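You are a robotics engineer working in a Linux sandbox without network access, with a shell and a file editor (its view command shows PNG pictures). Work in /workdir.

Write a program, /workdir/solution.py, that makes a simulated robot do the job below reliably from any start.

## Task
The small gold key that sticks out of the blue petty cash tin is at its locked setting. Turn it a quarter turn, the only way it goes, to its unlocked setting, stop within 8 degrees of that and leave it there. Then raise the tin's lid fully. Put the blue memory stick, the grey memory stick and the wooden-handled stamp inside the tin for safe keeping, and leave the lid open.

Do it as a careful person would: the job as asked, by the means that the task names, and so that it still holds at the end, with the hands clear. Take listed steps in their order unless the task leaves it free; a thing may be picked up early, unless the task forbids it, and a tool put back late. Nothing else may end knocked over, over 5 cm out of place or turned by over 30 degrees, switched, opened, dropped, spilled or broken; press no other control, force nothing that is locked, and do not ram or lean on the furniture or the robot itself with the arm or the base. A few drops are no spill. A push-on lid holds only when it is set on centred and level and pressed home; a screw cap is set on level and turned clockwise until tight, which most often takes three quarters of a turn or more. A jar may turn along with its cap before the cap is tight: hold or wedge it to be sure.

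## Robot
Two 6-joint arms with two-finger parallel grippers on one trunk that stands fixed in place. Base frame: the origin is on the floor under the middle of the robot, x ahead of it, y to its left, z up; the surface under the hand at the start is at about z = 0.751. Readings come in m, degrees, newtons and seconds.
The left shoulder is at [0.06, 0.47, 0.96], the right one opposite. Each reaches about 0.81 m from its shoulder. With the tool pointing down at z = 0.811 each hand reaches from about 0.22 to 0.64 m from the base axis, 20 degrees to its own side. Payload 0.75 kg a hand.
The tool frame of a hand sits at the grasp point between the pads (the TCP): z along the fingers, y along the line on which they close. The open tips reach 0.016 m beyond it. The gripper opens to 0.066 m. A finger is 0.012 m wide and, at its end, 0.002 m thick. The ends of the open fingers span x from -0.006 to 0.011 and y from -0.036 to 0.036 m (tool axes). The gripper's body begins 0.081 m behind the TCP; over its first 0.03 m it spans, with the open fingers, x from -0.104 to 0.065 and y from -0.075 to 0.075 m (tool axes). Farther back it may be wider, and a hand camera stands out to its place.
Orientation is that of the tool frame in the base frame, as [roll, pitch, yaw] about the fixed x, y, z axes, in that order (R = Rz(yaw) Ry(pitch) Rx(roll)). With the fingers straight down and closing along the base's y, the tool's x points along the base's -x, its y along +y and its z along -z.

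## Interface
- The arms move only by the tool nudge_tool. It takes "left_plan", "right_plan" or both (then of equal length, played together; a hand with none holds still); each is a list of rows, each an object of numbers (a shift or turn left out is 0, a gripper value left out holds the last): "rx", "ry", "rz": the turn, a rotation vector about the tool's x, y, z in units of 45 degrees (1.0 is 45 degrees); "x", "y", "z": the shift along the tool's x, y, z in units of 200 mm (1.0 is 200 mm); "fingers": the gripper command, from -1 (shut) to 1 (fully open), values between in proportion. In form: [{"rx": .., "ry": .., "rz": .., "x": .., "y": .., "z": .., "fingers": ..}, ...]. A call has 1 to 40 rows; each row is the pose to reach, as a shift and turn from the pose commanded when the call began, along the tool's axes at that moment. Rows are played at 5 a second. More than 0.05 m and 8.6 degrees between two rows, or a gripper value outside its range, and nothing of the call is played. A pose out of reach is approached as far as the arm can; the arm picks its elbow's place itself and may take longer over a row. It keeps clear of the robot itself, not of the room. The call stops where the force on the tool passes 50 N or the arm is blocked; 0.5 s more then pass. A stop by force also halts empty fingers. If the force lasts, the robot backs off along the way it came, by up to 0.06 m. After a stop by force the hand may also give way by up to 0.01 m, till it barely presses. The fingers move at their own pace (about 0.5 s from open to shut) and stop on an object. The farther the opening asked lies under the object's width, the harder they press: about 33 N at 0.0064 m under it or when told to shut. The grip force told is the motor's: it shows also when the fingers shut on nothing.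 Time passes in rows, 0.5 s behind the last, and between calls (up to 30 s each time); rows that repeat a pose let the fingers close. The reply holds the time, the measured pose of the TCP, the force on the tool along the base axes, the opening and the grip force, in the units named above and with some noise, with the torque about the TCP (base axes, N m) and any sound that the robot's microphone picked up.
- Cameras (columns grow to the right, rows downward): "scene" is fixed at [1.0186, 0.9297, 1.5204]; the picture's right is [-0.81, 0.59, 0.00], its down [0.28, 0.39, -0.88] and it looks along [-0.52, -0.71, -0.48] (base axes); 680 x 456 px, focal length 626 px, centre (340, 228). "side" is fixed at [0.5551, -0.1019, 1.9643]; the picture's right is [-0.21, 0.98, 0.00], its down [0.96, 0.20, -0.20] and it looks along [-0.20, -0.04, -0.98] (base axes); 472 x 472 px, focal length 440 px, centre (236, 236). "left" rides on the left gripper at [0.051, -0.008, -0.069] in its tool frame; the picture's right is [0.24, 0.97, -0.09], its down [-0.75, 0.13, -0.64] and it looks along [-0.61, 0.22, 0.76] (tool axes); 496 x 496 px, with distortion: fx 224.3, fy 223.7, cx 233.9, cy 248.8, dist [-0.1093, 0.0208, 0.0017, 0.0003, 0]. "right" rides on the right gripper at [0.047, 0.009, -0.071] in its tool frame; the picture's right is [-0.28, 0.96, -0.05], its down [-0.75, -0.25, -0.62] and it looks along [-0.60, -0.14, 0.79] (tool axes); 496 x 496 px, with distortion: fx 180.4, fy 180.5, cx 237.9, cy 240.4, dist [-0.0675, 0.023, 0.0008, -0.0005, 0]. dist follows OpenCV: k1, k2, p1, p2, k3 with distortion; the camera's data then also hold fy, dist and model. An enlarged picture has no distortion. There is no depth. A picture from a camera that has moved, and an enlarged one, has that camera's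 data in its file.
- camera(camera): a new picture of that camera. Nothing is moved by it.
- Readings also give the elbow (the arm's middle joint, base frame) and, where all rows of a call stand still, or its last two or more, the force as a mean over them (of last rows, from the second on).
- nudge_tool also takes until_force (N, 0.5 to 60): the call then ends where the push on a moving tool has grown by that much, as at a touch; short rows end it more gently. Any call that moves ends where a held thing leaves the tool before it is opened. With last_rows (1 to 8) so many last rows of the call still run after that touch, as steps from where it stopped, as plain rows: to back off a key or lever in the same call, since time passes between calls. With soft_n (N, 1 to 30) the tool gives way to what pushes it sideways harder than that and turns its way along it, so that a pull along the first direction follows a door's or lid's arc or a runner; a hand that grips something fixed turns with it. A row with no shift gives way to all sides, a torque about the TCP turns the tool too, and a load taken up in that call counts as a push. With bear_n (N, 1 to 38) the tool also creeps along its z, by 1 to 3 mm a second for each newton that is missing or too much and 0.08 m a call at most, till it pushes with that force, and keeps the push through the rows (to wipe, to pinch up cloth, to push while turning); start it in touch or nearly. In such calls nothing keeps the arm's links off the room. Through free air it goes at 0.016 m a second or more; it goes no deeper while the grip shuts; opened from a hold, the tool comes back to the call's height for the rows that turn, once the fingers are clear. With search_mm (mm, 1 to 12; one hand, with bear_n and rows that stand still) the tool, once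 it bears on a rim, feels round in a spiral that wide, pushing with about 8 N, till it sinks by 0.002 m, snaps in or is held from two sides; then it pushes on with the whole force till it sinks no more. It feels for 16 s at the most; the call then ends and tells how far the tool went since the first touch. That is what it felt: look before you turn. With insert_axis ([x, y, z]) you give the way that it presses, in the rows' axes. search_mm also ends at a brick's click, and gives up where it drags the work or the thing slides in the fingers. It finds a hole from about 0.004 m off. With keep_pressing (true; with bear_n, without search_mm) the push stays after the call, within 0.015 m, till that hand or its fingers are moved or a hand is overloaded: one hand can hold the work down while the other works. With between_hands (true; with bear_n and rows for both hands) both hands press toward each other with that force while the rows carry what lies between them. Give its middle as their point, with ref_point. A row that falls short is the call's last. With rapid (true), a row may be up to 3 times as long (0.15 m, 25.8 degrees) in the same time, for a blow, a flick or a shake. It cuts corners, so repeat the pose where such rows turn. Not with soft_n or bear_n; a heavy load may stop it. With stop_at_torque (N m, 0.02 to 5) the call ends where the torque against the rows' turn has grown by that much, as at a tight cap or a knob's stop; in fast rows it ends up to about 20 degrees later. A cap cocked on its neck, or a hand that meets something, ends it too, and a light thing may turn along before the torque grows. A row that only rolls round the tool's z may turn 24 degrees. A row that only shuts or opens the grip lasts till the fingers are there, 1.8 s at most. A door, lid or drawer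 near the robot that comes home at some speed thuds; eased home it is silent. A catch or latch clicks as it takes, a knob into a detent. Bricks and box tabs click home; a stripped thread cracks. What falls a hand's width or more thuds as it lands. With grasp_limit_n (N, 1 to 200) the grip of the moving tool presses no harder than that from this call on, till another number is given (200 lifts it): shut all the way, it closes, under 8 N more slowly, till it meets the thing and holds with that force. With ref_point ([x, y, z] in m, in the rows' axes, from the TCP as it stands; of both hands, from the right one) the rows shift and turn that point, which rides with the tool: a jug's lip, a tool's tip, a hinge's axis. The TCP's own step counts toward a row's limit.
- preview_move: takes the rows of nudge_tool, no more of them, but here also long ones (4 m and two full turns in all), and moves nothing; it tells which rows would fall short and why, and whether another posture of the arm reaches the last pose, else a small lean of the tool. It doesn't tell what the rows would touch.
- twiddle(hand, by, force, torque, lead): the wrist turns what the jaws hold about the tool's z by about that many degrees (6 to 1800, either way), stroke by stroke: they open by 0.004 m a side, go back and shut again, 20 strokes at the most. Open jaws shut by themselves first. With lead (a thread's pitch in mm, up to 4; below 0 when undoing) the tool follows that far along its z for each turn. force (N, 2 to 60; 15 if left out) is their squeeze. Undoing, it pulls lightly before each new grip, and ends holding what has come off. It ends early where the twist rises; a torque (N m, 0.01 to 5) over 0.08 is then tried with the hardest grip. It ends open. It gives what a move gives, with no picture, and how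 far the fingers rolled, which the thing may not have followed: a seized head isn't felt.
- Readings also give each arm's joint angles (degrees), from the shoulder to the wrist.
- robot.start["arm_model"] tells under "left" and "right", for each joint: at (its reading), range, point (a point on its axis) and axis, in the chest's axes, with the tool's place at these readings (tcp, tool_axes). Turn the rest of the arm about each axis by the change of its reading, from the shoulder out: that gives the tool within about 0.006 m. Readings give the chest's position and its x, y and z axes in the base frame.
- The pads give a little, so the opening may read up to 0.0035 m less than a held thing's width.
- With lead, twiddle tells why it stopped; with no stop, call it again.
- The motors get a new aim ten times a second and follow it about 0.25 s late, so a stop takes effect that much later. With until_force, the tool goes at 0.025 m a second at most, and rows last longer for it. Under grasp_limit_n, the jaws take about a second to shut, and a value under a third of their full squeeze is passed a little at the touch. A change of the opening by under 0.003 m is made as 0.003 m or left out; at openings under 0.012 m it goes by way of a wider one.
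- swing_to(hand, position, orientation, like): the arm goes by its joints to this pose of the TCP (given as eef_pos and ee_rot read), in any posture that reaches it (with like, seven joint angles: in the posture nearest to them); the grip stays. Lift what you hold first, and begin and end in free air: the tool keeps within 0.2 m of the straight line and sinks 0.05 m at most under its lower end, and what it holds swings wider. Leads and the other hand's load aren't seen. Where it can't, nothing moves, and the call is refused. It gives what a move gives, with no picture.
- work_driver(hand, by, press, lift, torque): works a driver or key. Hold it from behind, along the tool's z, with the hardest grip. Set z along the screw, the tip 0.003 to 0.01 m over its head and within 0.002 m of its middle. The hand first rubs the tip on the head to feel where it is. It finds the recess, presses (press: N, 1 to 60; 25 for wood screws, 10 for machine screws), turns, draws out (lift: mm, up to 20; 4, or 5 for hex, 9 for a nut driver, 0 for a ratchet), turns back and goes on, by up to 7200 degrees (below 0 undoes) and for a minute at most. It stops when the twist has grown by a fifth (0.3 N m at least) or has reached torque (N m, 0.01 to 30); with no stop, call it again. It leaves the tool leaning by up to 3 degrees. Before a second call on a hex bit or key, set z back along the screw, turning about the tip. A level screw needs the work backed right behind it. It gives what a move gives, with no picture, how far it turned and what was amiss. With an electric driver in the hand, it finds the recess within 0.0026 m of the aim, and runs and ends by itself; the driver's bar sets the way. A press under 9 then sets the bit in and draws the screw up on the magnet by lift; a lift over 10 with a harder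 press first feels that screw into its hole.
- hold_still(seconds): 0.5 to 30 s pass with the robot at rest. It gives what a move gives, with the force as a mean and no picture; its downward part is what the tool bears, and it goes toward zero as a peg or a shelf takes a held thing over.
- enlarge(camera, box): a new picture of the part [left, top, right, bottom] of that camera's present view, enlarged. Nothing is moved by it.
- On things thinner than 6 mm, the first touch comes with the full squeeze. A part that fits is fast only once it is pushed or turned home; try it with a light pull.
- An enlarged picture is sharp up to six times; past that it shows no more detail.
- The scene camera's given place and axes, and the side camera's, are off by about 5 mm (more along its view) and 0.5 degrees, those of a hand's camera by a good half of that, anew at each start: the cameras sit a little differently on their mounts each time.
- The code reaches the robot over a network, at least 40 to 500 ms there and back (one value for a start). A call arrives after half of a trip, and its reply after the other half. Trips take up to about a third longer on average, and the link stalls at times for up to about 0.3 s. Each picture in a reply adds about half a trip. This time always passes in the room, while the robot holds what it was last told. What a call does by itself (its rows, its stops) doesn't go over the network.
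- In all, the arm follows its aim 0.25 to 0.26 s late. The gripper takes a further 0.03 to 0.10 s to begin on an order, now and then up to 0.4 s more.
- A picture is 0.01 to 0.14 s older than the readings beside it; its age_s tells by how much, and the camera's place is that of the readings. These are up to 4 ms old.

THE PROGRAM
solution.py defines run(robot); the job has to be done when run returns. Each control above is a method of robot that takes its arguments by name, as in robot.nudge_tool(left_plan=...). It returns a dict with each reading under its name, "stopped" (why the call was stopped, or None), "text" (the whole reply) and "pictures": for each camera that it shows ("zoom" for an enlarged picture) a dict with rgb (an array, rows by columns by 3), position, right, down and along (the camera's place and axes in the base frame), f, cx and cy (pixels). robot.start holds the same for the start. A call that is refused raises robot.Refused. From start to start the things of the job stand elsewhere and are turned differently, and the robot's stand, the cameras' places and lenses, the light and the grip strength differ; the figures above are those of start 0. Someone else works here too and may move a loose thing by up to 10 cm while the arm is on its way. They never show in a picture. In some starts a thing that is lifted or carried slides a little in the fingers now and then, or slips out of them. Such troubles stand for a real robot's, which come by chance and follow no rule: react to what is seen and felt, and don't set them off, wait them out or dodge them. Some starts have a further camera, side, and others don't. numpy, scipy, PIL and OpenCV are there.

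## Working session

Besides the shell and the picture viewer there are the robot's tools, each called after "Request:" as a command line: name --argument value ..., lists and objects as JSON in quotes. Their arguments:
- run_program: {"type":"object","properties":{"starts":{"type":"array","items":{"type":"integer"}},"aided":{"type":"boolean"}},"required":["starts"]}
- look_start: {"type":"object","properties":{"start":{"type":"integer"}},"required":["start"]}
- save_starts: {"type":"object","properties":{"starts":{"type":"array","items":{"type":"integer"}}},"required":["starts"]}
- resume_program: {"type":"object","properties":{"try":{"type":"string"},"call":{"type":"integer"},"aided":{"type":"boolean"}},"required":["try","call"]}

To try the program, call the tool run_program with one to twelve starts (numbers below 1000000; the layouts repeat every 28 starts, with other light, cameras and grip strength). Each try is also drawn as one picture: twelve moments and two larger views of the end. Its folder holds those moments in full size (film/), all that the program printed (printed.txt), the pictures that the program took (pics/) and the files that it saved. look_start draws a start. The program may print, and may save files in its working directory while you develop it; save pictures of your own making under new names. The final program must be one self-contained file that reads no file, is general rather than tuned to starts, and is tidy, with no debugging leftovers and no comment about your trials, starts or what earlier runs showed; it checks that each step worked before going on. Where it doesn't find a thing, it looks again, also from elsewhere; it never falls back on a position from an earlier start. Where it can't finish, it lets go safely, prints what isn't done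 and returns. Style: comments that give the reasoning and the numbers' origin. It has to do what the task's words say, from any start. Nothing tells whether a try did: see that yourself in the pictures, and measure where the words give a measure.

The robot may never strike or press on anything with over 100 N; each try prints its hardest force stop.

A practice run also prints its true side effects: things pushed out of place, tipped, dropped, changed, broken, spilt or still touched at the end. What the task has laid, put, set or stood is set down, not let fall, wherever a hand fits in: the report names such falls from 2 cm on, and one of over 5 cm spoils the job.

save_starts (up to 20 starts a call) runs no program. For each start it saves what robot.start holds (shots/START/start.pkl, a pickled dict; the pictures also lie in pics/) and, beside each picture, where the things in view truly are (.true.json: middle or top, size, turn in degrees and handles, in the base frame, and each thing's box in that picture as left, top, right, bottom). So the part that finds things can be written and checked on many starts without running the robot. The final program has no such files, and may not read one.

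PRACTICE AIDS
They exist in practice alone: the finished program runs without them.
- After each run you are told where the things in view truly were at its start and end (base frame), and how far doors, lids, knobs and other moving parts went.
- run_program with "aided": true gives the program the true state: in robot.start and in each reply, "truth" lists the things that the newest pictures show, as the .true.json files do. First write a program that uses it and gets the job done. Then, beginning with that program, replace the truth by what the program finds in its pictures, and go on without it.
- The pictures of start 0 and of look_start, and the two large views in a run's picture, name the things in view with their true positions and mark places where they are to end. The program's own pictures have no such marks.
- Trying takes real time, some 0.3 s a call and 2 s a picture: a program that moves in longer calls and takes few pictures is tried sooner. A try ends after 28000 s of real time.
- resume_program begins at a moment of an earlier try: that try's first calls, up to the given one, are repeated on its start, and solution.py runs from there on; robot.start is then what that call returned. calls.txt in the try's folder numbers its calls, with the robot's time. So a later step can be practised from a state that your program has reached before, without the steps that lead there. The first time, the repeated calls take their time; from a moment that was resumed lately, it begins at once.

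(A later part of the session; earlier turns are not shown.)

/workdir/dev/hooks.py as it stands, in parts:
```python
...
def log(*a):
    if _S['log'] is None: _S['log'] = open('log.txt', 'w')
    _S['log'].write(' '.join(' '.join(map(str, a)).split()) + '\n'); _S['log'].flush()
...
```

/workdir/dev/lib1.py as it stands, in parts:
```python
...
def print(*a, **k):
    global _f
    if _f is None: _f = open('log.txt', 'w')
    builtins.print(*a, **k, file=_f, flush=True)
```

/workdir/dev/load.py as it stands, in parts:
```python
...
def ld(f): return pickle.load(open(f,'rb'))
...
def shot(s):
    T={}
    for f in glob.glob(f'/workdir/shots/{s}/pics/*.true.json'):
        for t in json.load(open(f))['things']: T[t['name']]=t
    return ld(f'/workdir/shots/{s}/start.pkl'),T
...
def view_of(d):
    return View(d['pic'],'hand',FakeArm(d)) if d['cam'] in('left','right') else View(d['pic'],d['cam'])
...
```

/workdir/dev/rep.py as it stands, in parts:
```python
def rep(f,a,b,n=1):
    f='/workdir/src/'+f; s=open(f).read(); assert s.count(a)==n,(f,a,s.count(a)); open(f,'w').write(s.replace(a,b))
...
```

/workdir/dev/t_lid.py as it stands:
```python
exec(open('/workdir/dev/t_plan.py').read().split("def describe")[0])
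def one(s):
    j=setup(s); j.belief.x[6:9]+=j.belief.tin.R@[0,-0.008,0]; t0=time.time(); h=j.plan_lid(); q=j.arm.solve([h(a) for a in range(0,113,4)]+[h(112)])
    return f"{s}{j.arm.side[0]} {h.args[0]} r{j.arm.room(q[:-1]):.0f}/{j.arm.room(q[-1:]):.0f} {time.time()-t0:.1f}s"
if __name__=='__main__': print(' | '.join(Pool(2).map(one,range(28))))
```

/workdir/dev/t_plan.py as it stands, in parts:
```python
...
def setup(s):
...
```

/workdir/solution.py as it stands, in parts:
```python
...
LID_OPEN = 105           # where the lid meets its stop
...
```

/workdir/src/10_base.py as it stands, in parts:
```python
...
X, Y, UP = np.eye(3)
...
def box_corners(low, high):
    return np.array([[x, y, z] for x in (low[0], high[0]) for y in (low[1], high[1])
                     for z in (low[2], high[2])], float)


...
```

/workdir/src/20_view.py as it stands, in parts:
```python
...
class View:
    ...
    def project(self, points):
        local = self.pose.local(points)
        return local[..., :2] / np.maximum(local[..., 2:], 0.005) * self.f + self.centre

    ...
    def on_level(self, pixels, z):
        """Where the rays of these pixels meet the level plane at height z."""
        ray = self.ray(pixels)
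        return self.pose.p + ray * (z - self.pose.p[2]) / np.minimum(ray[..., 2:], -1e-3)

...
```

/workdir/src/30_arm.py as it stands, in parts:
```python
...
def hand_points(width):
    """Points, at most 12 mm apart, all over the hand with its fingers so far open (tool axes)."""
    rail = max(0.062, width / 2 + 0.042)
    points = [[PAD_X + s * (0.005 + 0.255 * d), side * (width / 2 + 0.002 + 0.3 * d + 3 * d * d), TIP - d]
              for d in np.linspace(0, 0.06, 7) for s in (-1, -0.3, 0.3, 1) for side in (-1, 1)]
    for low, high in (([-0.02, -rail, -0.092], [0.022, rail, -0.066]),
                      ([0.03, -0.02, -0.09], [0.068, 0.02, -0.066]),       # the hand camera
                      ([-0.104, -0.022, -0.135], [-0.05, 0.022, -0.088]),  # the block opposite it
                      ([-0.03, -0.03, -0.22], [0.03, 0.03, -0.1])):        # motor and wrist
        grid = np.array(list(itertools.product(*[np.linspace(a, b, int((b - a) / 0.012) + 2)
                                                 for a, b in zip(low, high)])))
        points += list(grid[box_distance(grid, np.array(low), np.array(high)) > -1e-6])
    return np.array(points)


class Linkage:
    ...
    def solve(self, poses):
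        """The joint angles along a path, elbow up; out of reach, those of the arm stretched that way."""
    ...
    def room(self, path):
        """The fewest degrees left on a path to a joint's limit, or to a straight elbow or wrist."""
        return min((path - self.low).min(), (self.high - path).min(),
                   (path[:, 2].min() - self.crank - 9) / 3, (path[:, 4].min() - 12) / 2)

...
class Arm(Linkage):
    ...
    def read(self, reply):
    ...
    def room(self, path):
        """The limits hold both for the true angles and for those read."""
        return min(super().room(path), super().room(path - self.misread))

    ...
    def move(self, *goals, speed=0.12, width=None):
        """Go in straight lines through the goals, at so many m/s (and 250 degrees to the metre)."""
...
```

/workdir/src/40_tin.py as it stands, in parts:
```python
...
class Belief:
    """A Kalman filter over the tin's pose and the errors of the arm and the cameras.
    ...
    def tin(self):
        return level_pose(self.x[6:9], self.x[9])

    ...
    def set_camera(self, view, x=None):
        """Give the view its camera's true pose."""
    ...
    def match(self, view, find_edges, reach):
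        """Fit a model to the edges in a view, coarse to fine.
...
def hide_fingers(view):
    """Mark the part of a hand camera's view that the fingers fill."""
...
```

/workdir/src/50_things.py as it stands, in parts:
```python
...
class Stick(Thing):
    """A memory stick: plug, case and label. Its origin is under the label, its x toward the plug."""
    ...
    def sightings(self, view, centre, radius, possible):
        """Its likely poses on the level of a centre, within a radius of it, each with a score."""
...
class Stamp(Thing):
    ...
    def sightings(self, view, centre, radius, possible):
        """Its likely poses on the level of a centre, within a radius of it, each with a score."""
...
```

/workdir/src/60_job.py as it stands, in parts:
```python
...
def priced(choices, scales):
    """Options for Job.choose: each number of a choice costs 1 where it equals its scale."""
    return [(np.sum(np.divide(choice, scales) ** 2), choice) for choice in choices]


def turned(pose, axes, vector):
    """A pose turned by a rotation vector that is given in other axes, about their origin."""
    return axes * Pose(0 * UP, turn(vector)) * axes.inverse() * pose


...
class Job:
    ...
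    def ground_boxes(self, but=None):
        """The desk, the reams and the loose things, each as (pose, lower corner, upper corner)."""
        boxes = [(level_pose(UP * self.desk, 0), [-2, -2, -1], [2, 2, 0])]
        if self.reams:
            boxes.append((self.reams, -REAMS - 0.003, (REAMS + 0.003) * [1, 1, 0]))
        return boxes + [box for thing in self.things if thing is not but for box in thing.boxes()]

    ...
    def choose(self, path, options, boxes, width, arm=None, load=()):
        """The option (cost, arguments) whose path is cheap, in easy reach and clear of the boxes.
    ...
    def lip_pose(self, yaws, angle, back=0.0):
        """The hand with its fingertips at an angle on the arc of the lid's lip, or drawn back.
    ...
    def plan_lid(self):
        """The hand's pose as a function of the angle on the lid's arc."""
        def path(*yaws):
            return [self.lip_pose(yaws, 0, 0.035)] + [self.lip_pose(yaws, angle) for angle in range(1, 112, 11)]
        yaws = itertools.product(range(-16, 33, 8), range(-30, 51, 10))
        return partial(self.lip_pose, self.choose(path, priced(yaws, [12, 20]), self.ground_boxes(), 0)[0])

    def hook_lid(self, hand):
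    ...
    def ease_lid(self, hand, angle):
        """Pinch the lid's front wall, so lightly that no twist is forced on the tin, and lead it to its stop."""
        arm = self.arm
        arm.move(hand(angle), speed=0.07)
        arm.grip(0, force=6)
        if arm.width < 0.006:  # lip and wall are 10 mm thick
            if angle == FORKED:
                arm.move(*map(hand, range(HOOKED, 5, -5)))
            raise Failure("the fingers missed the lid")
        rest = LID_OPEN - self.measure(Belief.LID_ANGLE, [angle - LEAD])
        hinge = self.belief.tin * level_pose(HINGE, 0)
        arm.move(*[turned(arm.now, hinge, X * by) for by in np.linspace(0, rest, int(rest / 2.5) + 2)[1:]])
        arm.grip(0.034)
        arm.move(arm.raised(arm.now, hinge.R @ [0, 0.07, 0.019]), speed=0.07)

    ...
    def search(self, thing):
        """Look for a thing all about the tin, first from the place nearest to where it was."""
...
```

```bash
cd /workdir && cat dev/t_plan.py && cat > /tmp/t.py <<'E'
exec(open('/workdir/dev/t_plan.py').read().split("def describe")[0])
np.set_printoptions(precision=3,suppress=True,linewidth=200)
for s in (10,25,17,1):
    j=setup(s); j.belief.x[6:9]+=j.belief.tin.R@[0,-0.008,0]; h=j.plan_lid()
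    print(s,j.arm.side,j.belief.x[6:10],h.args[0], j.arm.crank, j.arm.low, j.arm.high)
    for a in (90,100,104,108,112):
        q=j.arm.solve([h(a)]); w=h(a)([0,0,-j.arm.lengths[2]])-j.arm.shoulder
        print('  ',a,q[0].round(0),round(j.arm.room(q),1), np.linalg.norm(w)-j.arm.lengths[:2].sum())
E
OMP_NUM_THREADS=1 python /tmp/t.py
```

```text
exec(open('/workdir/dev/load.py').read())
import os
from multiprocessing import Pool
def setup(s):
    st,T=shot(s); t=true_tin(T)
    class Rb: start=st
    j=Job(Rb); j.belief.x[6:10]=[*t.p,heading(t.R[:,0])]
    f=f'/workdir/dev/reams{s}.pkl'
    if not os.path.exists(f):
        v=View(st['pictures']['scene'],'scene'); b,q=j.belief.match(v,tin_edges,14); b.set_camera(v); r=b.tin.inverse()*find_reams(v,b); pickle.dump((r.p,r.R),open(f,'wb'))
    j.reams=j.belief.tin*Pose(*ld(f))
    for th,n,dy in zip(j.things,('backup memory stick','archive memory stick','paid stamp'),(90,90,0)):
        x=T[n]; th.pose=level_pose([*x['centre'][:2],j.desk],x['yaw']+dy)*level_pose([-.006*(dy>0),0,0],0)
    j.arm=min(j.arms,key=lambda a:j.plan_key(a)[1]); return j
def describe(j,th,poses,cost,opening):
    g=poses[0]; y=g.R[:,1]
    return f" | {th.name[:4]} c{cost:.0f} o{opening*1000:.0f} p{np.degrees(np.arcsin(-g.R[2,0])):.0f} l{np.degrees(np.arcsin(y[2])):.0f} y{wrap(heading(y)-heading(th.pose.R[:,0])):.0f} r{j.arm.room(j.arm.solve(poses)):.0f}"
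def one(s):
    t0=time.time(); j=setup(s); hand,c=j.plan_key(j.arm); o=f"{s:2d} {j.arm.side[0]} key{c:.0f}{hand if c>1 else ''} {time.time()-t0:.0f}s"
    j.belief.x[11]=105
    for th in j.things:
        t0=time.time(); poses,cost,opening=j.plan_grasp(th); o+=describe(j,th,poses,cost,opening)
        j.held=th,poses[0].inverse()*th.pose,poses[0]; j.arm.width=min(opening-th.SPARE+.003,.054)
        p,c=j.plan_place(); th.stowed=True; th.pose=p*j.held[1]; j.held=None
        o+=f" > c{c:.0f} {(j.belief.tin.local(th.middle())[:2]*1000).round().astype(int)} t{np.degrees(np.arccos(min(th.pose.R[2,2],1))):.0f} {time.time()-t0:.0f}s"
    return o
if __name__=='__main__':
    for o in Pool(2).map(one,[int(a) for a in sys.argv[1:]] or range(28)): print(' '.join(o.split()))
10 left [ 0.486 -0.058  0.856 -6.   ] (0, 20) 11.234815946385474 [-175. -104.    2. -175. -105. -175.] [175.  70. 178. 175. 126. 175.]
   90 [ 49.  41.  65. 126.  33. -37.] 10.7 -0.06458676677485742
   100 [52. 45. 51. 92. 24. -7.] 6.1 -0.03686797813636611
   104 [53. 48. 44. 73. 24. 12.] 6.0 -0.024529929631144864
   108 [54. 52. 34. 53. 27. 31.] 4.5 -0.011627440219052598
   112 [55. 63. 11. 33. 38. 51.] -3.0 0.0017427291207492424
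25 left [ 0.497 -0.055  0.85   3.   ] (0, 0) 11.243297086450426 [-175. -104.    2. -175. -105. -175.] [175.  70. 178. 175. 126. 175.]
   90 [ 44.  53.  44. 104.  44. -15.] 7.9 -0.024540734048594803
   100 [46. 66. 11. 69. 44. 24.] -3.0 0.004122341268875451
   104 [47. 65. 11. 63. 46. 29.] -3.0 0.01701512501213298
   108 [48. 65. 11. 57. 48. 34.] -3.0 0.030562504739127805
   112 [49. 64. 11. 51. 50. 38.] -3.0 0.04465970747415926
17 left [ 0.521 -0.009  0.846  9.   ] (0, 20) 11.227655448704851 [-175. -104.    2. -175. -105. -175.] [175.  70. 178. 175. 126. 175.]
   90 [ 47.  39.  71. 150.  28. -60.] 8.0 -0.08041632916009966
   100 [ 49.  43.  58. 114.  13. -27.] 0.5 -0.04898544536545835
   104 [50. 45. 50. 75. 11. 11.] -0.3 -0.03504713819866956
   108 [50. 49. 41. 39. 16. 45.] 1.8 -0.02050549885549735
   112 [51. 56. 27. 21. 25. 63.] 2.1 -0.0054725696239029675
1 left [ 0.516 -0.019  0.855  3.   ] (0, 20) 11.253236085558235 [-175. -104.    2. -175. -105. -175.] [175.  70. 178. 175. 126. 175.]
   90 [ 47.  39.  69. 136.  30. -47.] 9.1 -0.0753129569790123
   100 [ 49.  42.  56. 100.  19. -14.] 3.3 -0.045411109654857285
   104 [50. 45. 49. 74. 18. 11.] 2.9 -0.032156832950645864
   108 [50. 49. 40. 49. 21. 35.] 4.5 -0.01832774638459067
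   112 [51. 56. 24. 30. 30. 53.] 1.4 -0.0040284655917703915
```

```bash
cd /workdir && cat dev/rep.py && cat > /tmp/e.py <<'E'
exec(open('/workdir/dev/rep.py').read())
rep('60_job', '''        """The hand's pose as a function of the angle on the lid's arc."""
        def path(*yaws):
            return [self.lip_pose(yaws, 0, 0.035)] + [self.lip_pose(yaws, angle) for angle in range(1, 112, 11)]
        yaws = itertools.product(range(-16, 33, 8), range(-30, 51, 10))
        return partial(self.lip_pose, self.choose(path, priced(yaws, [12, 20]), self.ground_boxes(), 0)[0])
''', '''        """The hand's pose as a function of the angle on the lid's arc, whose very end may be out of reach."""
        def path(short, *yaws):
            angles = np.linspace(0, LID_OPEN + LEAD - short, 14)
            return [self.lip_pose(yaws, 0, 0.035)] + [self.lip_pose(yaws, angle) for angle in angles]
        ways = itertools.product(range(0, 13, 3), range(-16, 33, 8), range(-30, 51, 5))
        return partial(self.lip_pose, self.choose(path, priced(ways, [2, 12, 20]), self.ground_boxes(), 0)[0][1:])
''')
rep('60_job', '''        arm.move(*[turned(arm.now, hinge, X * by) for by in np.linspace(0, rest, int(rest / 2.5) + 2)[1:]])
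''', '''        arc = [turned(arm.now, hinge, X * by) for by in np.linspace(0, rest, int(rest / 2.5) + 2)[1:]]
        arm.move(*itertools.takewhile(lambda pose: arm.room(arm.solve([pose])) > -2, arc))
''')
rep('30_arm', '''    rail = max(0.062, width / 2 + 0.042)
''', '')
rep('30_arm', '''(([-0.02, -rail, -0.092], [0.022, rail, -0.066]),
''', '''(([-0.02, -0.075, -0.092], [0.022, 0.075, -0.066]),   # the fingers' rail
''')
E
python /tmp/e.py; OMP_NUM_THREADS=1 python dev/t_lid.py; OMP_NUM_THREADS=1 python /tmp/t.py | head -12
```

```text
def rep(f,a,b,n=1):
    f='/workdir/src/'+f; s=open(f).read(); assert s.count(a)==n,(f,a,s.count(a)); open(f,'w').write(s.replace(a,b))
def cut(f,a,b,new):
    f='/workdir/src/'+f; s=open(f).read(); i=s.index(a); j=s.index(b,i+1) if b else len(s); open(f,'w').write(s[:i]+new+s[j:])
0l (0, 20) r3/4 0.1s | 1l (0, 20) r1/1 0.1s | 2l (0, 10) r4/4 0.0s | 3l (0, 10) r4/4 0.0s | 4l (0, -10) r6/8 0.0s | 5l (0, 0) r8/8 0.0s | 6l (0, 10) r3/3 0.0s | 7l (0, 0) r7/7 0.0s | 8l (0, 10) r3/3 0.0s | 9l (0, 0) r6/6 0.0s | 10l (0, 20) r-3/-3 0.1s | 11l (0, 20) r4/6 0.0s | 12l (0, 0) r6/6 0.0s | 13l (0, 10) r2/2 0.1s | 14l (0, 20) r6/6 0.1s | 15l (0, 10) r3/3 0.0s | 16l (0, 10) r7/7 0.0s | 17l (0, 20) r-0/2 0.1s | 18r (16, 10) r10/25 0.1s | 19l (0, 10) r8/8 0.0s | 20l (0, 10) r6/6 0.0s | 21l (0, 10) r7/7 0.0s | 22l (0, 10) r8/8 0.0s | 23l (0, 0) r9/9 0.0s | 24l (0, 10) r5/5 0.0s | 25l (0, 0) r-3/-3 0.1s | 26l (0, 10) r4/4 0.0s | 27r (0, 0) r23/24 0.0s
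10 left [ 0.486 -0.058  0.856 -6.   ] (0, 20) 11.234815946385474 [-175. -104.    2. -175. -105. -175.] [175.  70. 178. 175. 126. 175.]
   90 [ 49.  41.  65. 126.  33. -37.] 10.7 -0.06458676677485742
   100 [52. 45. 51. 92. 24. -7.] 6.1 -0.03686797813636611
   104 [53. 48. 44. 73. 24. 12.] 6.0 -0.024529929631144864
   108 [54. 52. 34. 53. 27. 31.] 4.5 -0.011627440219052598
   112 [55. 63. 11. 33. 38. 51.] -3.0 0.0017427291207492424
25 left [ 0.497 -0.055  0.85   3.   ] (0, 0) 11.243297086450426 [-175. -104.    2. -175. -105. -175.] [175.  70. 178. 175. 126. 175.]
   90 [ 44.  53.  44. 104.  44. -15.] 7.9 -0.024540734048594803
   100 [46. 66. 11. 69. 44. 24.] -3.0 0.004122341268875451
   104 [47. 65. 11. 63. 46. 29.] -3.0 0.01701512501213298
   108 [48. 65. 11. 57. 48. 34.] -3.0 0.030562504739127805
   112 [49. 64. 11. 51. 50. 38.] -3.0 0.04465970747415926Traceback (most recent call last):
  File "/tmp/e.py", line 2, in <module>
    rep('60_job', '''        """The hand's pose as a function of the angle on the lid's arc."""
    ~~~^^^^^^^^^^^^^^^^^^^^^^^^^^^^^^^^^^^^^^^^^^^^^^^^^^^^^^^^^^^^^^^^^^^^^^^^^^^^^^^^^^^^^^^^
            def path(*yaws):
            ^^^^^^^^^^^^^^^^
    ...<8 lines>...
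            return partial(self.lip_pose, self.choose(path, priced(ways, [2, 12, 20]), self.ground_boxes(), 0)[0][1:])
            ^^^^^^^^^^^^^^^^^^^^^^^^^^^^^^^^^^^^^^^^^^^^^^^^^^^^^^^^^^^^^^^^^^^^^^^^^^^^^^^^^^^^^^^^^^^^^^^^^^^^^^^^^^
    ''')
    ^^^^
  File "<string>", line 2, in rep
FileNotFoundError: [Errno 2] No such file or directory: '/workdir/src/60_job'
```

```bash
cd /workdir && sed -i "s/rep('60_job'/rep('60_job.py'/; s/rep('30_arm'/rep('30_arm.py'/" /tmp/e.py && python /tmp/e.py; OMP_NUM_THREADS=1 python dev/t_lid.py; OMP_NUM_THREADS=1 python /tmp/t.py | head -12; time OMP_NUM_THREADS=1 python dev/t_plan.py
```

```text
0l (0, 15) r1/1 0.2s | 1l (0, 15) r-3/-3 0.3s | 2l (0, 10) r4/4 0.1s | 3l (0, 15) r7/7 0.1s | 4l (0, -10) r6/8 0.1s | 5l (0, 0) r8/8 0.0s | 6l (0, 10) r3/3 0.1s | 7l (0, 0) r7/7 0.0s | 8l (0, 15) r6/6 0.1s | 9l (0, 0) r6/6 0.0s | 10l (0, 20) r-3/-3 0.3s | 11l (0, 15) r6/6 0.1s | 12l (0, 0) r6/6 0.0s | 13l (0, 10) r2/2 0.1s | 14l (0, 20) r6/6 0.1s | 15l (0, 15) r4/5 0.1s | 16l (0, 10) r7/7 0.1s | 17l (0, 15) r-1/-1 0.3s | 18r (16, 5) r6/23 0.1s | 19l (0, 10) r8/8 0.1s | 20l (0, 10) r6/6 0.1s | 21l (0, 10) r7/7 0.1s | 22l (0, 10) r8/8 0.1s | 23l (0, 0) r9/9 0.0s | 24l (0, 10) r5/5 0.1s | 25l (0, 20) r-3/-3 0.6s | 26l (0, 15) r7/7 0.1s | 27r (0, 0) r23/24 0.0s
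10 left [ 0.486 -0.058  0.856 -6.   ] (0, 20) 11.234815946385474 [-175. -104.    2. -175. -105. -175.] [175.  70. 178. 175. 126. 175.]
   90 [ 49.  41.  65. 126.  33. -37.] 10.7 -0.06458676677485742
   100 [52. 45. 51. 92. 24. -7.] 6.1 -0.03686797813636611
   104 [53. 48. 44. 73. 24. 12.] 6.0 -0.024529929631144864
   108 [54. 52. 34. 53. 27. 31.] 4.5 -0.011627440219052598
   112 [55. 63. 11. 33. 38. 51.] -3.0 0.0017427291207492424
25 left [ 0.497 -0.055  0.85   3.   ] (0, 20) 11.243297086450426 [-175. -104.    2. -175. -105. -175.] [175.  70. 178. 175. 126. 175.]
   90 [ 51.  42.  63. 141.  26. -51.] 7.1 -0.0618234650436037
   100 [53. 47. 48. 92. 14. -5.] 1.2 -0.031093035981458295
   104 [53. 51. 39. 57. 16. 29.] 2.0 -0.01745866222441661
   108 [54. 58. 23. 31. 24. 54.] 0.9 -0.0032272172898348828
   112 [55. 63. 11. 20. 33. 64.] -3.0 0.011493134096336677
0 l key0 0s | blue c0 o34 p25 l0 y-90 r6 > c2 [-15 -30] t0 0s | grey c0 o34 p30 l0 y-90 r6 > c3 [ 15 -15] t0 0s | stam c0 o57 p25 l0 y-6 r6 > c0 [-75 0] t0 0s
1 l key0 0s | blue c0 o34 p20 l0 y-90 r9 > c2 [ 0 -15] t12 0s | grey c1 o34 p40 l0 y-90 r7 > c17 [-15 -15] t12 0s | stam c0 o57 p25 l0 y-130 r10 > c1 [-60 30] t0 0s
2 l key0 0s | blue c0 o34 p25 l0 y-90 r10 > c1 [ 0 -15] t0 0s | grey c0 o34 p30 l0 y-90 r5 > c2 [ 45 -15] t0 0s | stam c0 o57 p25 l0 y-147 r18 > c1 [-75 0] t0 0s
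3 l key0 0s | blue c1 o34 p15 l-6 y-90 r7 > c2 [ 0 -15] t12 0s | grey c0 o34 p35 l0 y-90 r5 > c4 [ 60 -15] t0 0s | stam c0 o57 p25 l0 y-28 r6 > c0 [-75 0] t0 0s
4 l key0 0s | blue c2 o34 p15 l6 y90 r15 > c0 [-15 0] t0 0s | grey c0 o34 p25 l0 y-90 r13 > c2 [15 0] t12 0s | stam c0 o57 p25 l0 y-21 r10 > c0 [-75 0] t0 0s
5 l key0 0s | blue c3 o34 p10 l-12 y-90 r6 > c1 [ 0 -15] t0 0s | grey c2 o34 p24 l-12 y-90 r8 > c2 [45 0] t12 0s | stam c0 o57 p25 l0 y-76 r9 > c0 [-75 0] t0 0s
6 l key0 0s | blue c0 o34 p20 l0 y-90 r9 > c2 [ 0 -15] t12 0s | grey c0 o34 p30 l0 y-90 r7 > c3 [ 45 -15] t0 0s | stam c0 o57 p25 l0 y174 r8 > c0 [-75 0] t0 0s
7 l key0 0s | blue c3 o34 p40 l-6 y-97 r10 > c2 [ 0 -15] t12 0s | grey c0 o34 p25 l0 y-90 r10 > c2 [ 60 -15] t0 0s | stam c0 o57 p25 l0 y-90 r10 > c0 [-75 0] t0 0s
8 l key0 0s | blue c1 o34 p10 l0 y-90 r12 > c2 [ 0 -15] t12 0s | grey c3 o34 p29 l-12 y-97 r6 > c13 [-45 -30] t12 1s | stam c0 o57 p25 l0 y157 r10 > c1 [-75 30] t0 0s
9 l key0 0s | blue c5 o34 p15 l12 y90 r20 > c1 [0 0] t0 1s | grey c1 o34 p25 l-6 y-90 r11 > c1 [-15 -30] t0 0s | stam c0 o57 p25 l0 y-28 r5 > c0 [-75 0] t0 0s
10 l key0 0s | blue c4 o34 p25 l6 y97 r10 > c2 [ 15 -15] t12 1s | grey c1 o34 p30 l-6 y-90 r5 > c5 [-15 -30] t0 0s | stam c0 o57 p25 l0 y25 r6 > c0 [-60 15] t0 0s
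11 l key0 0s | blue c2 o34 p40 l0 y-90 r12 > c2 [ 0 -15] t12 0s | grey c1 o34 p40 l0 y-90 r6 > c3 [45 0] t12 0s | stam c0 o57 p25 l0 y156 r9 > c0 [-75 0] t0 0s
12 l key2(12, 0) 0s | blue c2 o34 p20 l0 y90 r14 > c1 [ 0 15] t0 0s | grey c1 o34 p15 l-6 y-90 r5 > c1 [45 0] t0 0s | stam c0 o57 p25 l0 y133 r8 > c0 [-75 0] t0 0s
13 l key0 0s | blue c3 o34 p35 l6 y90 r13 > c1 [ 15 -15] t0 0s | grey c0 o34 p35 l0 y-90 r5 > c7 [-15 -30] t12 0s | stam c0 o57 p25 l0 y-11 r8 > c0 [-75 0] t0 0s
14 l key0 0s | blue c0 o34 p25 l0 y-90 r8 > c1 [ 0 -15] t0 0s | grey c1 o34 p25 l-6 y-90 r5 > c13 [60 0] t12 0s | stam c0 o57 p25 l0 y139 r15 > c0 [-75 0] t0 0s
15 l key9(0, -2) 1s | blue c1 o34 p25 l-6 y-90 r6 > c2 [ 0 -30] t0 0s | grey c1 o34 p30 l-6 y-90 r6 > c8 [ 45 -15] t0 0s | stam c0 o57 p25 l0 y-56 r6 > c0 [-75 0] t0 0s
16 l key0 0s | blue c3 o34 p15 l-12 y-90 r4 > c1 [-15 0] t0 0s | grey c2 o34 p24 l-12 y-90 r8 > c5 [45 0] t12 0s | stam c0 o57 p25 l0 y173 r10 > c0 [-75 -15] t0 0s
17 l key0 0s | blue c2 o34 p20 l0 y-97 r10 > c2 [ 0 -15] t12 0s | grey c2 o34 p40 l-6 y-90 r4 > c20 [-45 15] t24 1s | stam c0 o57 p25 l0 y81 r10 > c2 [-75 -30] t0 0s
18 r key54(0, 9) 0s | blue c2 o34 p15 l-6 y-97 r15 > c1 [15 0] t0 0s | grey c9 o34 p44 l-12 y-104 r8 > c2 [75 0] t12 1s | stam c0 o57 p25 l0 y-156 r8 > c0 [-75 0] t0 0s
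19 l key0 0s | blue c4 o34 p44 l12 y-90 r17 > c2 [ 0 -15] t12 1s | grey c2 o34 p30 l-6 y-97 r4 > c4 [60 0] t0 0s | stam c0 o57 p25 l0 y-178 r10 > c0 [-75 0] t0 0s
20 l key0 0s | blue c0 o34 p25 l0 y-90 r7 > c1 [ 0 -15] t0 0s | grey c0 o34 p25 l0 y-90 r8 > c3 [ 60 -15] t12 0s | stam c0 o57 p25 l0 y42 r7 > c1 [-60 30] t0 0s
21 l key0 0s | blue c0 o34 p25 l0 y-90 r5 > c1 [ 0 -15] t0 0s | grey c1 o34 p40 l0 y-90 r7 > c2 [ 45 -15] t12 0s | stam c0 o57 p25 l0 y-162 r6 > c1 [-60 15] t0 0s
22 l key0 0s | blue c4 o34 p40 l0 y-90 r8 > c2 [ 0 -15] t12 1s | grey c1 o34 p30 l-6 y-90 r6 > c4 [60 0] t0 0s | stam c0 o57 p25 l0 y77 r9 > c1 [-60 -15] t0 0s
23 l key0 0s | blue c2 o34 p5 l-6 y-90 r10 > c1 [0 0] t0 0s | grey c3 o34 p10 l-12 y-90 r6 > c2 [60 0] t0 0s | stam c0 o57 p25 l0 y-131 r9 > c1 [-60 -15] t0 0s
24 l key0 0s | blue c13 o66 p35 l0 y-180 r9 > c2 [-15 -15] t12 2s | grey c13 o34 p34 l-12 y-104 r7 > c7 [45 0] t0 1s | stam c0 o57 p25 l0 y1 r12 > c0 [-75 0] t0 0s
25 l key0 0s | blue c2 o34 p25 l-6 y-97 r6 > c9 [0 0] t12 0s | grey c2 o34 p25 l-6 y-97 r5 > c14 [ 0 -30] t12 0s | stam c0 o57 p25 l0 y84 r5 > c0 [-75 0] t0 0s
26 l key0 0s | blue c5 o34 p24 l12 y90 r15 > c1 [ 0 -15] t0 1s | grey c2 o34 p30 l-6 y-97 r7 > c4 [60 0] t0 0s | stam c0 o57 p25 l0 y-164 r20 > c1 [-75 0] t0 0s
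27 r key0 0s | blue c2 o34 p10 l-6 y-90 r8 > c1 [ 0 -15] t0 0s | grey c0 o34 p25 l0 y-90 r11 > c1 [60 0] t0 0s | stam c0 o57 p25 l0 y-23 r8 > c0 [-75 0] t0 0s
real	0m16.975s
user	0m27.909s
sys	0m0.128s
```

```bash
cd /workdir && cat src/50_things.py; cat dev/t_level.py
```

```text
# ---------------------------------------------------------------- the reams under the tin

REAMS = np.array([0.15, 0.106, 0.104])  # half their length, half their width, and the height of both


def find_reams(view, belief):
    """The pose of the top of the reams that lays most of their edges on edges in a view from the front."""
    light = cv2.GaussianBlur(np.log(view.grey + 20), (0, 0), 1)
    edge = cv2.GaussianBlur(np.minimum(np.hypot(*np.gradient(light)), 0.04), (0, 0), 1)
    unseen = view.hidden | view.cover(*[belief.placed(corners, part) for part, corners in BLUE_PARTS])
    edge[grow(unseen, 3)] = 0.012  # what is hidden speaks neither for a pose nor against it
    lines = [([-1, 1, z], [1, 1, z], 30) for z in (0, -0.5, -1)]
    lines += [([x, 1, 0], end, 10) for x in (-1, 1) for end in ([x, 1, -1], [x, 0, 0])]
    points = np.vstack([np.linspace(*line) for line in lines]) * REAMS
    shifts = np.array(list(itertools.product(np.arange(-0.06, 0.061, 0.002), np.arange(-0.06, 0.041, 0.002), [0])))
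    best, most = None, 0
    for yaw in range(-20, 21):
        pixels = view.project(belief.tin(points @ rot(UP, yaw).T + shifts[:, None]))
        scores = sample(edge, pixels).mean(1)
        if scores.max() > most:
            best, most = level_pose(shifts[scores.argmax()], yaw), scores.max()
    return belief.tin * best


# ---------------------------------------------------------------- the loose things

def ring(radius, z):
    return np.c_[CIRCLE[::2] * radius, np.full(len(CIRCLE) // 2, z)]


class Thing:
    """A thing to be put away. Its PARTS are convex solids in its own axes."""

    def __init__(self, name):
        self.name = name
        self.corners = np.unique(np.vstack([np.vstack(self.PARTS) * [middle, 1, 1] for middle in (0, 1)]
                                           + [self.PARTS[0] * [1, 1, 0]]), axis=0)
        self.low, self.high = self.corners.min(0), self.corners.max(0)
        self.pose = None      # where it was last seen or let go
        self.handled = False  # whether the hand has had it
        self.stowed = False   # whether it has been seen in the tin
        self.tumbled = False  # whether it may have fallen on another face

    def middle(self, pose=None):
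        return (pose or self.pose)((self.low + self.high) / 2)

    @property
    def level(self):
        """The height of what it rests on."""
        return self.pose(self.corners)[:, 2].min()

    def boxes(self):
        return [(self.pose, part.min(0), part.max(0)) for part in self.PARTS] if self.pose else []

    @staticmethod
    def polish(score, pose):
        """Shift and turn a pose on its level to where it scores best; gives score and pose."""
        def moved(x):
            return Pose(pose.p + [x[0] / 1000, x[1] / 1000, 0], rot(UP, 2 * x[2]) @ pose.R)
        best = minimize(lambda x: -score(moved(x)), np.zeros(3), method="Nelder-Mead",
                        options={"initial_simplex": 3 * np.eye(4, 3, -1), "xatol": 0.3, "fatol": 1})
        return -best.fun, moved(best.x)


class Stick(Thing):
    """A memory stick: plug, case and label. Its origin is under the label, its x toward the plug."""

    PARTS = [box_corners([0.021, -0.006, 0.002], [0.033, 0.006, 0.006]),
             box_corners([-0.021, -0.0085, 0], [0.021, 0.0085, 0.008]),
             box_corners([-0.0155, -0.0055, 0.008], [0.0155, 0.0055, 0.008])]
    # What is drawn to match a picture: boxes (half length, half width, foot, top) and their regions.
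    # The plug mirrors the room and may be at either end, so both ends are left out, as are the letters.
    LEFT_OUT, GROUND, SHADOW, SIDES, CASE, LABEL = range(6)
    DRAWING = [box_corners([-x, -y, foot], [x, y, top]) for x, y, foot, top in [
        (0.036, 0.02, 0, 0.008), (0.025, 0.013, 0, 0), (0.021, 0.0085, 0, 0.008), (0.038, 0.0075, 0, 0.007),
        (0.021, 0.0085, 0.008, 0.008), (0.0155, 0.0057, 0.008, 0.008), (0.012, 0.0035, 0.008, 0.008)]]
    REGIONS = np.array([LEFT_OUT, GROUND, SHADOW, SIDES, LEFT_OUT, CASE, LABEL, LEFT_OUT])
    SPARE = 0.016                  # how much wider than it the fingers open
    TILTS = (0, 12, -12, 24, 36)   # it may be set down on one end first

    def __init__(self, name, is_blue):
        super().__init__(name)
        self.is_blue = is_blue

    def grips(self):
        """Ways to hold it, as (cost, point, heading of the fingers' travel, width, sideways leans).

        A sideways lean lifts one fingertip, which must still get hold of the 8 mm thick case.
        Where there is no room to hold it across, it just fits between the fingers end to end.
        """
        along = heading(self.pose.R[:, 0])
        return ([((off / 7) ** 2, self.pose([0.002, 0, 0.004]), along + side + off, 0.018, (0, 6, -6, 12, -12))
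                 for side in (90, -90) for off in (0, 7, -7, 14, -14)]
                + [(12, self.middle(), along + side, 0.054, (0,)) for side in (0, 180)])

    def hold(self, pose):
        return pose.p

    def shift(self, before):
        """The move that takes a grasp planned for an earlier sighting to the latest one."""
        R = rot(UP, wrap(heading(self.pose.R[:, 0]) - heading(before.R[:, 0]), 180))
        return Pose(self.pose.p - R @ before.p, R)

    def guesses(self, view, centre, radius, possible):
        """Poses at which a top view of the level shows a framed label, or a plain bar of its size."""
        steps = np.arange(-radius, radius, 0.002)
        places = centre + np.stack(np.meshgrid(steps, steps, [0]), -1)[:, :, 0]
        pixels = view.project(places + UP * self.high[2])
        top = sample(cv2.GaussianBlur(np.log(view.grey + 20), (0, 0), min(0.0007 * view.scale(centre), 3)), pixels)
        around = np.stack(np.meshgrid(*[np.arange(-16, 17) * 0.002] * 2), -1)
        guesses = []
        for inner, outer in [([0.016, 0.006], [0.021, 0.01])] + [([0.023, 0.01], [0.031, 0.018])] * self.tumbled:
            scores = []
            for yaw in range(0, 180, 10):
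                offsets = np.abs(around @ rot(UP, yaw)[:2, :2])
                bar, window = (np.all(offsets < half, -1) / np.all(offsets < half, -1).sum() for half in (inner, outer))
                mean = cv2.filter2D(top, -1, window)
                spread = np.sqrt(cv2.filter2D(top * top, -1, window) - mean ** 2 + 0.04 ** 2)
                scores.append((cv2.filter2D(top, -1, bar) - mean) / spread)
            scores = np.abs(scores) if self.tumbled else np.array(scores)
            best = scores.max(0) * grow(view.shows(pixels), -4) * possible(places)
            peaks = np.argwhere((best == ndimage.maximum_filter(best, 5)) & (best > 0.4))
            guesses += [level_pose(places[i, j], 10 * scores[:, i, j].argmax())
                        for i, j in sorted(peaks, key=lambda at: -best[tuple(at)])[:10]]
        return guesses

    def sightings(self, view, centre, radius, possible):
        """Its likely poses on the level of a centre, within a radius of it, each with a score."""
        for guess in self.guesses(view, centre, radius, possible):
            near = view.closeup(guess.p, 0.055)
            light = np.log(near.grey + 20)
            light -= shading(light, ~near.hidden)
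            channels = np.array([light.ravel(), 1.5 * near.blue.ravel()])

            clear = ~near.hidden & ~grow(near.warm > 0.2, 2)  # of coins and the stamp

            def draw(pose):
                return self.REGIONS[near.paint(*map(pose, self.DRAWING))] * clear

            def explained(pose):
                """The share of the picture's variance that one colour for each region explains."""
                regions = draw(pose).ravel()
                count, squares, *sums = (np.bincount(regions, weights, 6)[1:]
                                         for weights in (None, np.sum(channels ** 2, 0), *channels))
                plain = np.sum(np.sum(sums, 1) ** 2) / (count.sum() + 1e-6)
                return (np.sum(np.square(sums) / (count + 1e-6)) - plain) / (squares.sum() - plain + 1.5)

            def plug_edges(pose):
                tip = near.cover(pose(box_corners([0.028, -0.007, 0.003], [0.035, 0.007, 0.006])))
                return np.sum(np.abs(light - cv2.GaussianBlur(light, (0, 0), 1.5))[tip & clear])

            score, pose = self.polish(explained, guess)
            ground, case, label = (draw(pose) == region for region in (self.GROUND, self.CASE, self.LABEL))
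            if min(ground.sum(), case.sum(), label.sum()) < 20:
                continue
            contrast = light[label].mean() - light[case].mean()
            # From afar the blue case blurs with its white label.
            is_blue = np.median(near.blue[case]) > np.interp(view.scale(pose.p), [600, 1500], [0.075, 0.12])
            self.dbg = score, contrast, np.median(near.blue[case]), light[ground].std(), light[case].std(), light[label].std(), is_blue, view.scale(pose.p)
            if self.is_blue is None or is_blue == self.is_blue and score > 0.3 and 0.17 < contrast < (1.2 if is_blue else 0.65):
                yield (score + min(contrast, 0.3) - min(light[ground].std(), 0.25),
                       max(pose, pose * level_pose(0 * UP, 180), key=plug_edges))


class Stamp(Thing):
    """The stamp's wooden parts: block, neck and knob. Its origin is in the middle of its rubber face."""

    KNOB, KNOB_RADIUS = np.array([0, 0, 0.062]), 0.0155
    PARTS = [box_corners([-0.03, -0.014, 0.004], [0.03, 0.014, 0.017]),
             np.vstack([ring(0.007, 0.017), ring(0.007, 0.037)]),
             np.vstack([ring(0.007, 0.037)] + [ring(0.0155 * np.cos(a), 0.062 + 0.0155 * np.sin(a))
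                                               for a in np.radians([-30, 0, 25, 50, 75])])]
    RESTS = [np.eye(3), rot(X, 90), rot(Y, 108)]  # upright, on its side, and on one end and the knob
    SPARE, TILTS = 0.026, (0, 6)

    def hold(self, pose):
        return pose(self.KNOB)

    def shift(self, before):
        """The move that takes a grasp planned for an earlier sighting to the latest one."""
        return level_pose(self.pose(self.KNOB) - before(self.KNOB), 0)

    def grips(self):
        """Ways to hold it by the knob: from any side if it stands, across the handle if it lies."""
        handle = self.pose.R[:, 2]
        ways = (range(0, 360, 20) if handle[2] > 0.9 else
                [heading(handle) + side + off for side in (90, -90) for off in (0, 15, -15)])
        return [(0, self.pose(self.KNOB), way, 2 * self.KNOB_RADIUS, (0, 12, -12)) for way in ways]

    def sightings(self, view, centre, radius, possible):
        """Its likely poses on the level of a centre, within a radius of it, each with a score."""
        for blob in blobs(grow(view.warm > 0.24, -1) & ~view.hidden, 20)[:12]:
            place = view.on_level(pixels_of(blob).mean(0), centre[2] + 0.025)
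            area = blob.sum() / view.scale(place) ** 2
            if np.abs(place - centre)[:2].max() > radius or not 0.0005 < area < 0.008:
                continue
            near = view.closeup(place, 0.07)
            wood = np.clip((near.warm - 0.14) / 0.14, 0, 1) * ~near.hidden

            def overlap(pose):
                mask = near.cover(*map(pose, self.PARTS)) & ~near.hidden
                return wood[mask].sum() / (mask.sum() + wood[grow(mask, 8) & ~mask].sum() + 100)

            for rest in self.RESTS:
                poses = []
                for yaw in range(0, 360, 20):
                    pose = Pose(place, rot(UP, yaw) @ rest)
                    pose.p[2] += centre[2] - pose(self.corners)[:, 2].min()
                    pose.p[:2] -= pose.R[:2] @ self.KNOB / 2
                    drawn = pixels_of(near.cover(*map(pose, self.PARTS))).mean(0)
                    poses.append(pose.shifted(place - near.on_level(drawn, place[2])))
                score, pose = self.polish(overlap, max(poses, key=overlap))
                if rest is not self.RESTS[0] and not self.tumbled:
                    score -= 0.1
                if score > 0.68 and possible(self.middle(pose)):
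                    yield score, pose


exec(open('/workdir/dev/load.py').read())
import re
from multiprocessing import Pool
def one(run):
    L=open(run+'/log.txt').read().split('\n'); o=[]; pics=[]
    for i,l in enumerate(L):
        m=re.search(r'PIC v(\d+) hand glance<pick_up',l)
        if m: n=int(m[1])
        elif ' PIC ' in l: n=None
        m=re.match(r'spot (blue|grey) True \[([^]]*)\] z0 ([\d.]+)',l)
        if m and n: pics.append((n,m[1],np.array(m[2].split(),float),float(m[3])))
        m=re.match(r'grasp \w+ cost \S+ open \S+ \[([^]]*)\]',l)
        if m: gz=float(m[1].split()[2])
        m=re.search(r'grip \(0,\) w=([\d.]+) \S+ p=\[([^]]*)\]',l)
        if m and pics:
            s=f"{run[-9:]} {pics[-1][1]} felt {1000*(float(m[2].split()[2])-gz):.0f}"
            for n,name,p,z in pics[-2:]:
                d=ld(f'{run}/v{n:02d}.pkl'); v=view_of(d); b=Belief(); b.x=d['x']; b.set_camera(v); hide_fingers(v); th=Stick('',name=='blue'); px=v.project(p); sc=[]; ds=np.arange(-12,29,4)
                for dz in ds:
                    c=v.on_level(px,p[2]+dz/1000)-UP*.004; sc.append(max([x[0] for x in th.sightings(v,c,.05,lambda P:np.linalg.norm(P-c,axis=-1)<.012)],default=0))
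                sc=np.array(sc); w=np.maximum(sc-sc.max()+.04,0); s+=f" | best {w@ds/w.sum():.0f} {sc.max():.2f} at0 {sc[3]:.2f}"
            o.append(s); pics=[]
    return '\n'.join(o[:3])
if __name__=='__main__':
    for o in Pool(2).map(one,sorted(sum([glob.glob(f'/workdir/runs/{a}*') for a in sys.argv[1:]],[]))):
        if o: print(o)
```

```bash
cd /workdir && cat > dev/t_draw.py <<'E'
exec(open('/workdir/dev/load.py').read())
import re
from multiprocessing import Pool
def cases(run):
    L=open(run+'/log.txt').read().split('\n'); o=[]; pics=[]; n=None
    for i,l in enumerate(L):
        m=re.search(r'PIC v(\d+) hand glance<pick_up',l)
        if m: n=int(m[1])
        elif ' PIC ' in l: n=None
        m=re.match(r'spot (blue|grey) True \[([^]]*)\] z0 ([\d.]+) yaw (\S+)',l)
        if m and n: pics.append((n,m[1],np.array(m[2].split(),float),float(m[4])))
        m=re.match(r'grasp \w+ cost \S+ open \S+ \[([^]]*)\]',l)
        if m: gz=float(m[1].split()[2])
        m=re.search(r'grip \(0,\) w=([\d.]+) \S+ p=\[([^]]*)\]',l)
        if m and pics:
            felt=float(m[2].split()[2])-gz
            if float(m[1])>.01: o+=[(run,*p,felt) for p in pics[-1:]]
            pics=[]
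    return o
C=sum([cases(r) for r in sorted(sum([glob.glob(f'/workdir/runs/{a}*') for a in ('029','034','042','041','038','022')],[])) if glob.glob(r+'/log.txt')],[])
def prep(c):
    run,n,name,p,yaw,felt=c
    d=ld(f'{run}/v{n:02d}.pkl'); v=view_of(d); b=Belief(); b.x=d['x']; b.set_camera(v); hide_fingers(v); th=Stick('',name=='blue')
    c=v.on_level(v.project(p),p[2]+felt)-UP*.004
    r=max(th.sightings(v,c,.05,lambda P:np.linalg.norm(P-c,axis=-1)<.012),key=lambda x:x[0],default=None)
    if r: th.guesses=lambda *a:[r[1]]; return v,th,c
P=[x for x in map(prep,C) if x]
def ev(x):
    a,b,c,d=np.array(x)/1000
    Stick.DRAWING=[box_corners([-x, -y, foot], [x, y, top]) for x, y, foot, top in [
        (0.036, 0.02, 0, 0.008), (a+.004, b+.0045, 0, 0), (a, b, 0, 0.008), (0.038, b-.001, 0, 0.007),
        (a, b, 0.008, 0.008), (c, d, 0.008, 0.008), (0.012, 0.0035, 0.008, 0.008)]]
    s=np.array([max([r[0] for r in th.sightings(v,cc,.05,None)],default=0) for v,th,cc in P]); bl=np.array([th.is_blue for v,th,cc in P])
    return f"{x} blue {s[bl].mean():.3f} {s[bl].min():.2f} grey {s[~bl].mean():.3f} {s[~bl].min():.2f}"
if __name__=='__main__':
    print(len(P), shot(0)[1]['backup memory stick']['size'],shot(0)[1]['archive memory stick']['size'])
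    print('\n'.join(Pool(2).map(ev,eval(sys.argv[1]))))
E
time OMP_NUM_THREADS=1 python dev/t_draw.py "[(21,8.5,15.5,5.7),(20,8.5,15.5,5.7),(21,8,15.5,5.7),(21,9,15.5,5.7),(21,8.5,14.5,5.7),(21,8.5,13.5,5.7),(21,8.5,15.5,5.2),(21,8.5,15.5,6.2),(20,8,14.5,5.3),(19.5,8,14.5,5.3)]"
```

```text
28 [0.018, 0.008, 0.054] [0.018, 0.008, 0.054]
(21, 8.5, 15.5, 5.7) blue 0.842 0.55 grey 0.704 0.55
(20, 8.5, 15.5, 5.7) blue 0.862 0.60 grey 0.722 0.57
(21, 8, 15.5, 5.7) blue 0.854 0.51 grey 0.699 0.55
(21, 9, 15.5, 5.7) blue 0.812 0.57 grey 0.710 0.57
(21, 8.5, 14.5, 5.7) blue 0.866 0.59 grey 0.771 0.64
(21, 8.5, 13.5, 5.7) blue 0.860 0.57 grey 0.730 0.60
(21, 8.5, 15.5, 5.2) blue 0.877 0.56 grey 0.805 0.63
(21, 8.5, 15.5, 6.2) blue 0.800 0.52 grey 0.569 0.00
(20, 8, 14.5, 5.3) blue 0.945 0.60 grey 0.856 0.74
(19.5, 8, 14.5, 5.3) blue 0.953 0.59 grey 0.861 0.75
real	0m6.053s
user	0m7.849s
sys	0m0.147s
```

```bash
cd /workdir && OMP_NUM_THREADS=1 python dev/t_draw.py "[(20,8,14.5,5),(20,8,14,5),(19.5,8,14,5),(19,8,14,5),(19.5,7.6,14,5),(19.5,8.4,14,5),(19.5,8,14,4.7),(19.5,8,13.5,5),(19,7.5,13.5,4.7)]"; cat dev/t_things.py
```

```text
28 [0.018, 0.008, 0.054] [0.018, 0.008, 0.054]
(20, 8, 14.5, 5) blue 0.961 0.61 grey 0.896 0.78
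(20, 8, 14, 5) blue 0.968 0.63 grey 0.887 0.77
(19.5, 8, 14, 5) blue 0.977 0.63 grey 0.890 0.77
(19, 8, 14, 5) blue 0.982 0.64 grey 0.886 0.78
(19.5, 7.6, 14, 5) blue 0.968 0.62 grey 0.887 0.77
(19.5, 8.4, 14, 5) blue 0.972 0.66 grey 0.893 0.78
(19.5, 8, 14, 4.7) blue 0.955 0.67 grey 0.864 0.75
(19.5, 8, 13.5, 5) blue 0.966 0.64 grey 0.867 0.73
(19, 7.5, 13.5, 4.7) blue 0.928 0.64 grey 0.829 0.69
exec(open('/workdir/dev/load.py').read())
from multiprocessing import Pool
B=ld('dev/b009.pkl')
def one(f):
    d=ld(f); b=Belief(); run=f.rsplit('/',1)[0]; b.x=d['x'] if 'x' in d else B[run]
    v=b.set_camera(view_of(d)); M=b.tin*true_tin(d['truth']).inverse()
    if v.kind=='hand': hide_fingers(v)
    T={k[0]:d['truth'][k] for k in('backup memory stick','archive memory stick')}
    K=Stick('s',None); K.tumbled=bool(int(sys.argv[1])); S=[]; t0=time.time(); tin=b.tin
    blocked=v.cover(tin(box_corners(-REAMS,REAMS*[1,1,0])),*[b.placed(c,p) for p,c in BLUE_PARTS])
    L=[(tin([0,.15,-.104]),.35,lambda P:sample(blocked.view(np.uint8),v.project(P)[None])[0]==0)]
    if b.x[11]>50: L.append((tin([0,0,.005]),.14,lambda P:np.all(np.abs(tin.local(P)[...,:2])<[.115,.074],-1)))
    for c,r,po in L:
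        for s,p in K.sightings(v,c,r,po): S.append((s,p,K.dbg))
    o=f"{f.split('start')[1][:-4]:12} {time.time()-t0:.1f}s"; seen=set()
    for s,p,(e_,l,bl,g,cs,ls,ib,sc) in sorted(S,key=lambda s:-s[0]):
        D={k:np.linalg.norm(M(T[k]['centre'])-p([.006,0,.004])) for k in T}; k=min(D,key=D.get); e=D[k]
        y=wrap(heading(p.R[:,0])-T[k]['yaw']-90)
        if e>0.025 or abs(wrap(y,180))>20: k='X'
        if k in seen or (k=='X' and (l<.13 or e_<.3)): continue
        seen.add(k)
        o+=f" | {k} {s:.2f} R{e_:.2f} "+(f"y{y:.0f} " if k!='X' else str((tin.local(p.p)*100).round().astype(int)))+f"L{l:.2f} b{bl:.2f}{'!' if k!='X' and ib!=(k=='b') else ''} g{g:.2f} c{cs/l:.2f}"
    return o.replace('0.','.')
if __name__=='__main__':
    for o in Pool(2).map(one,sys.argv[2:]): print(o)
```

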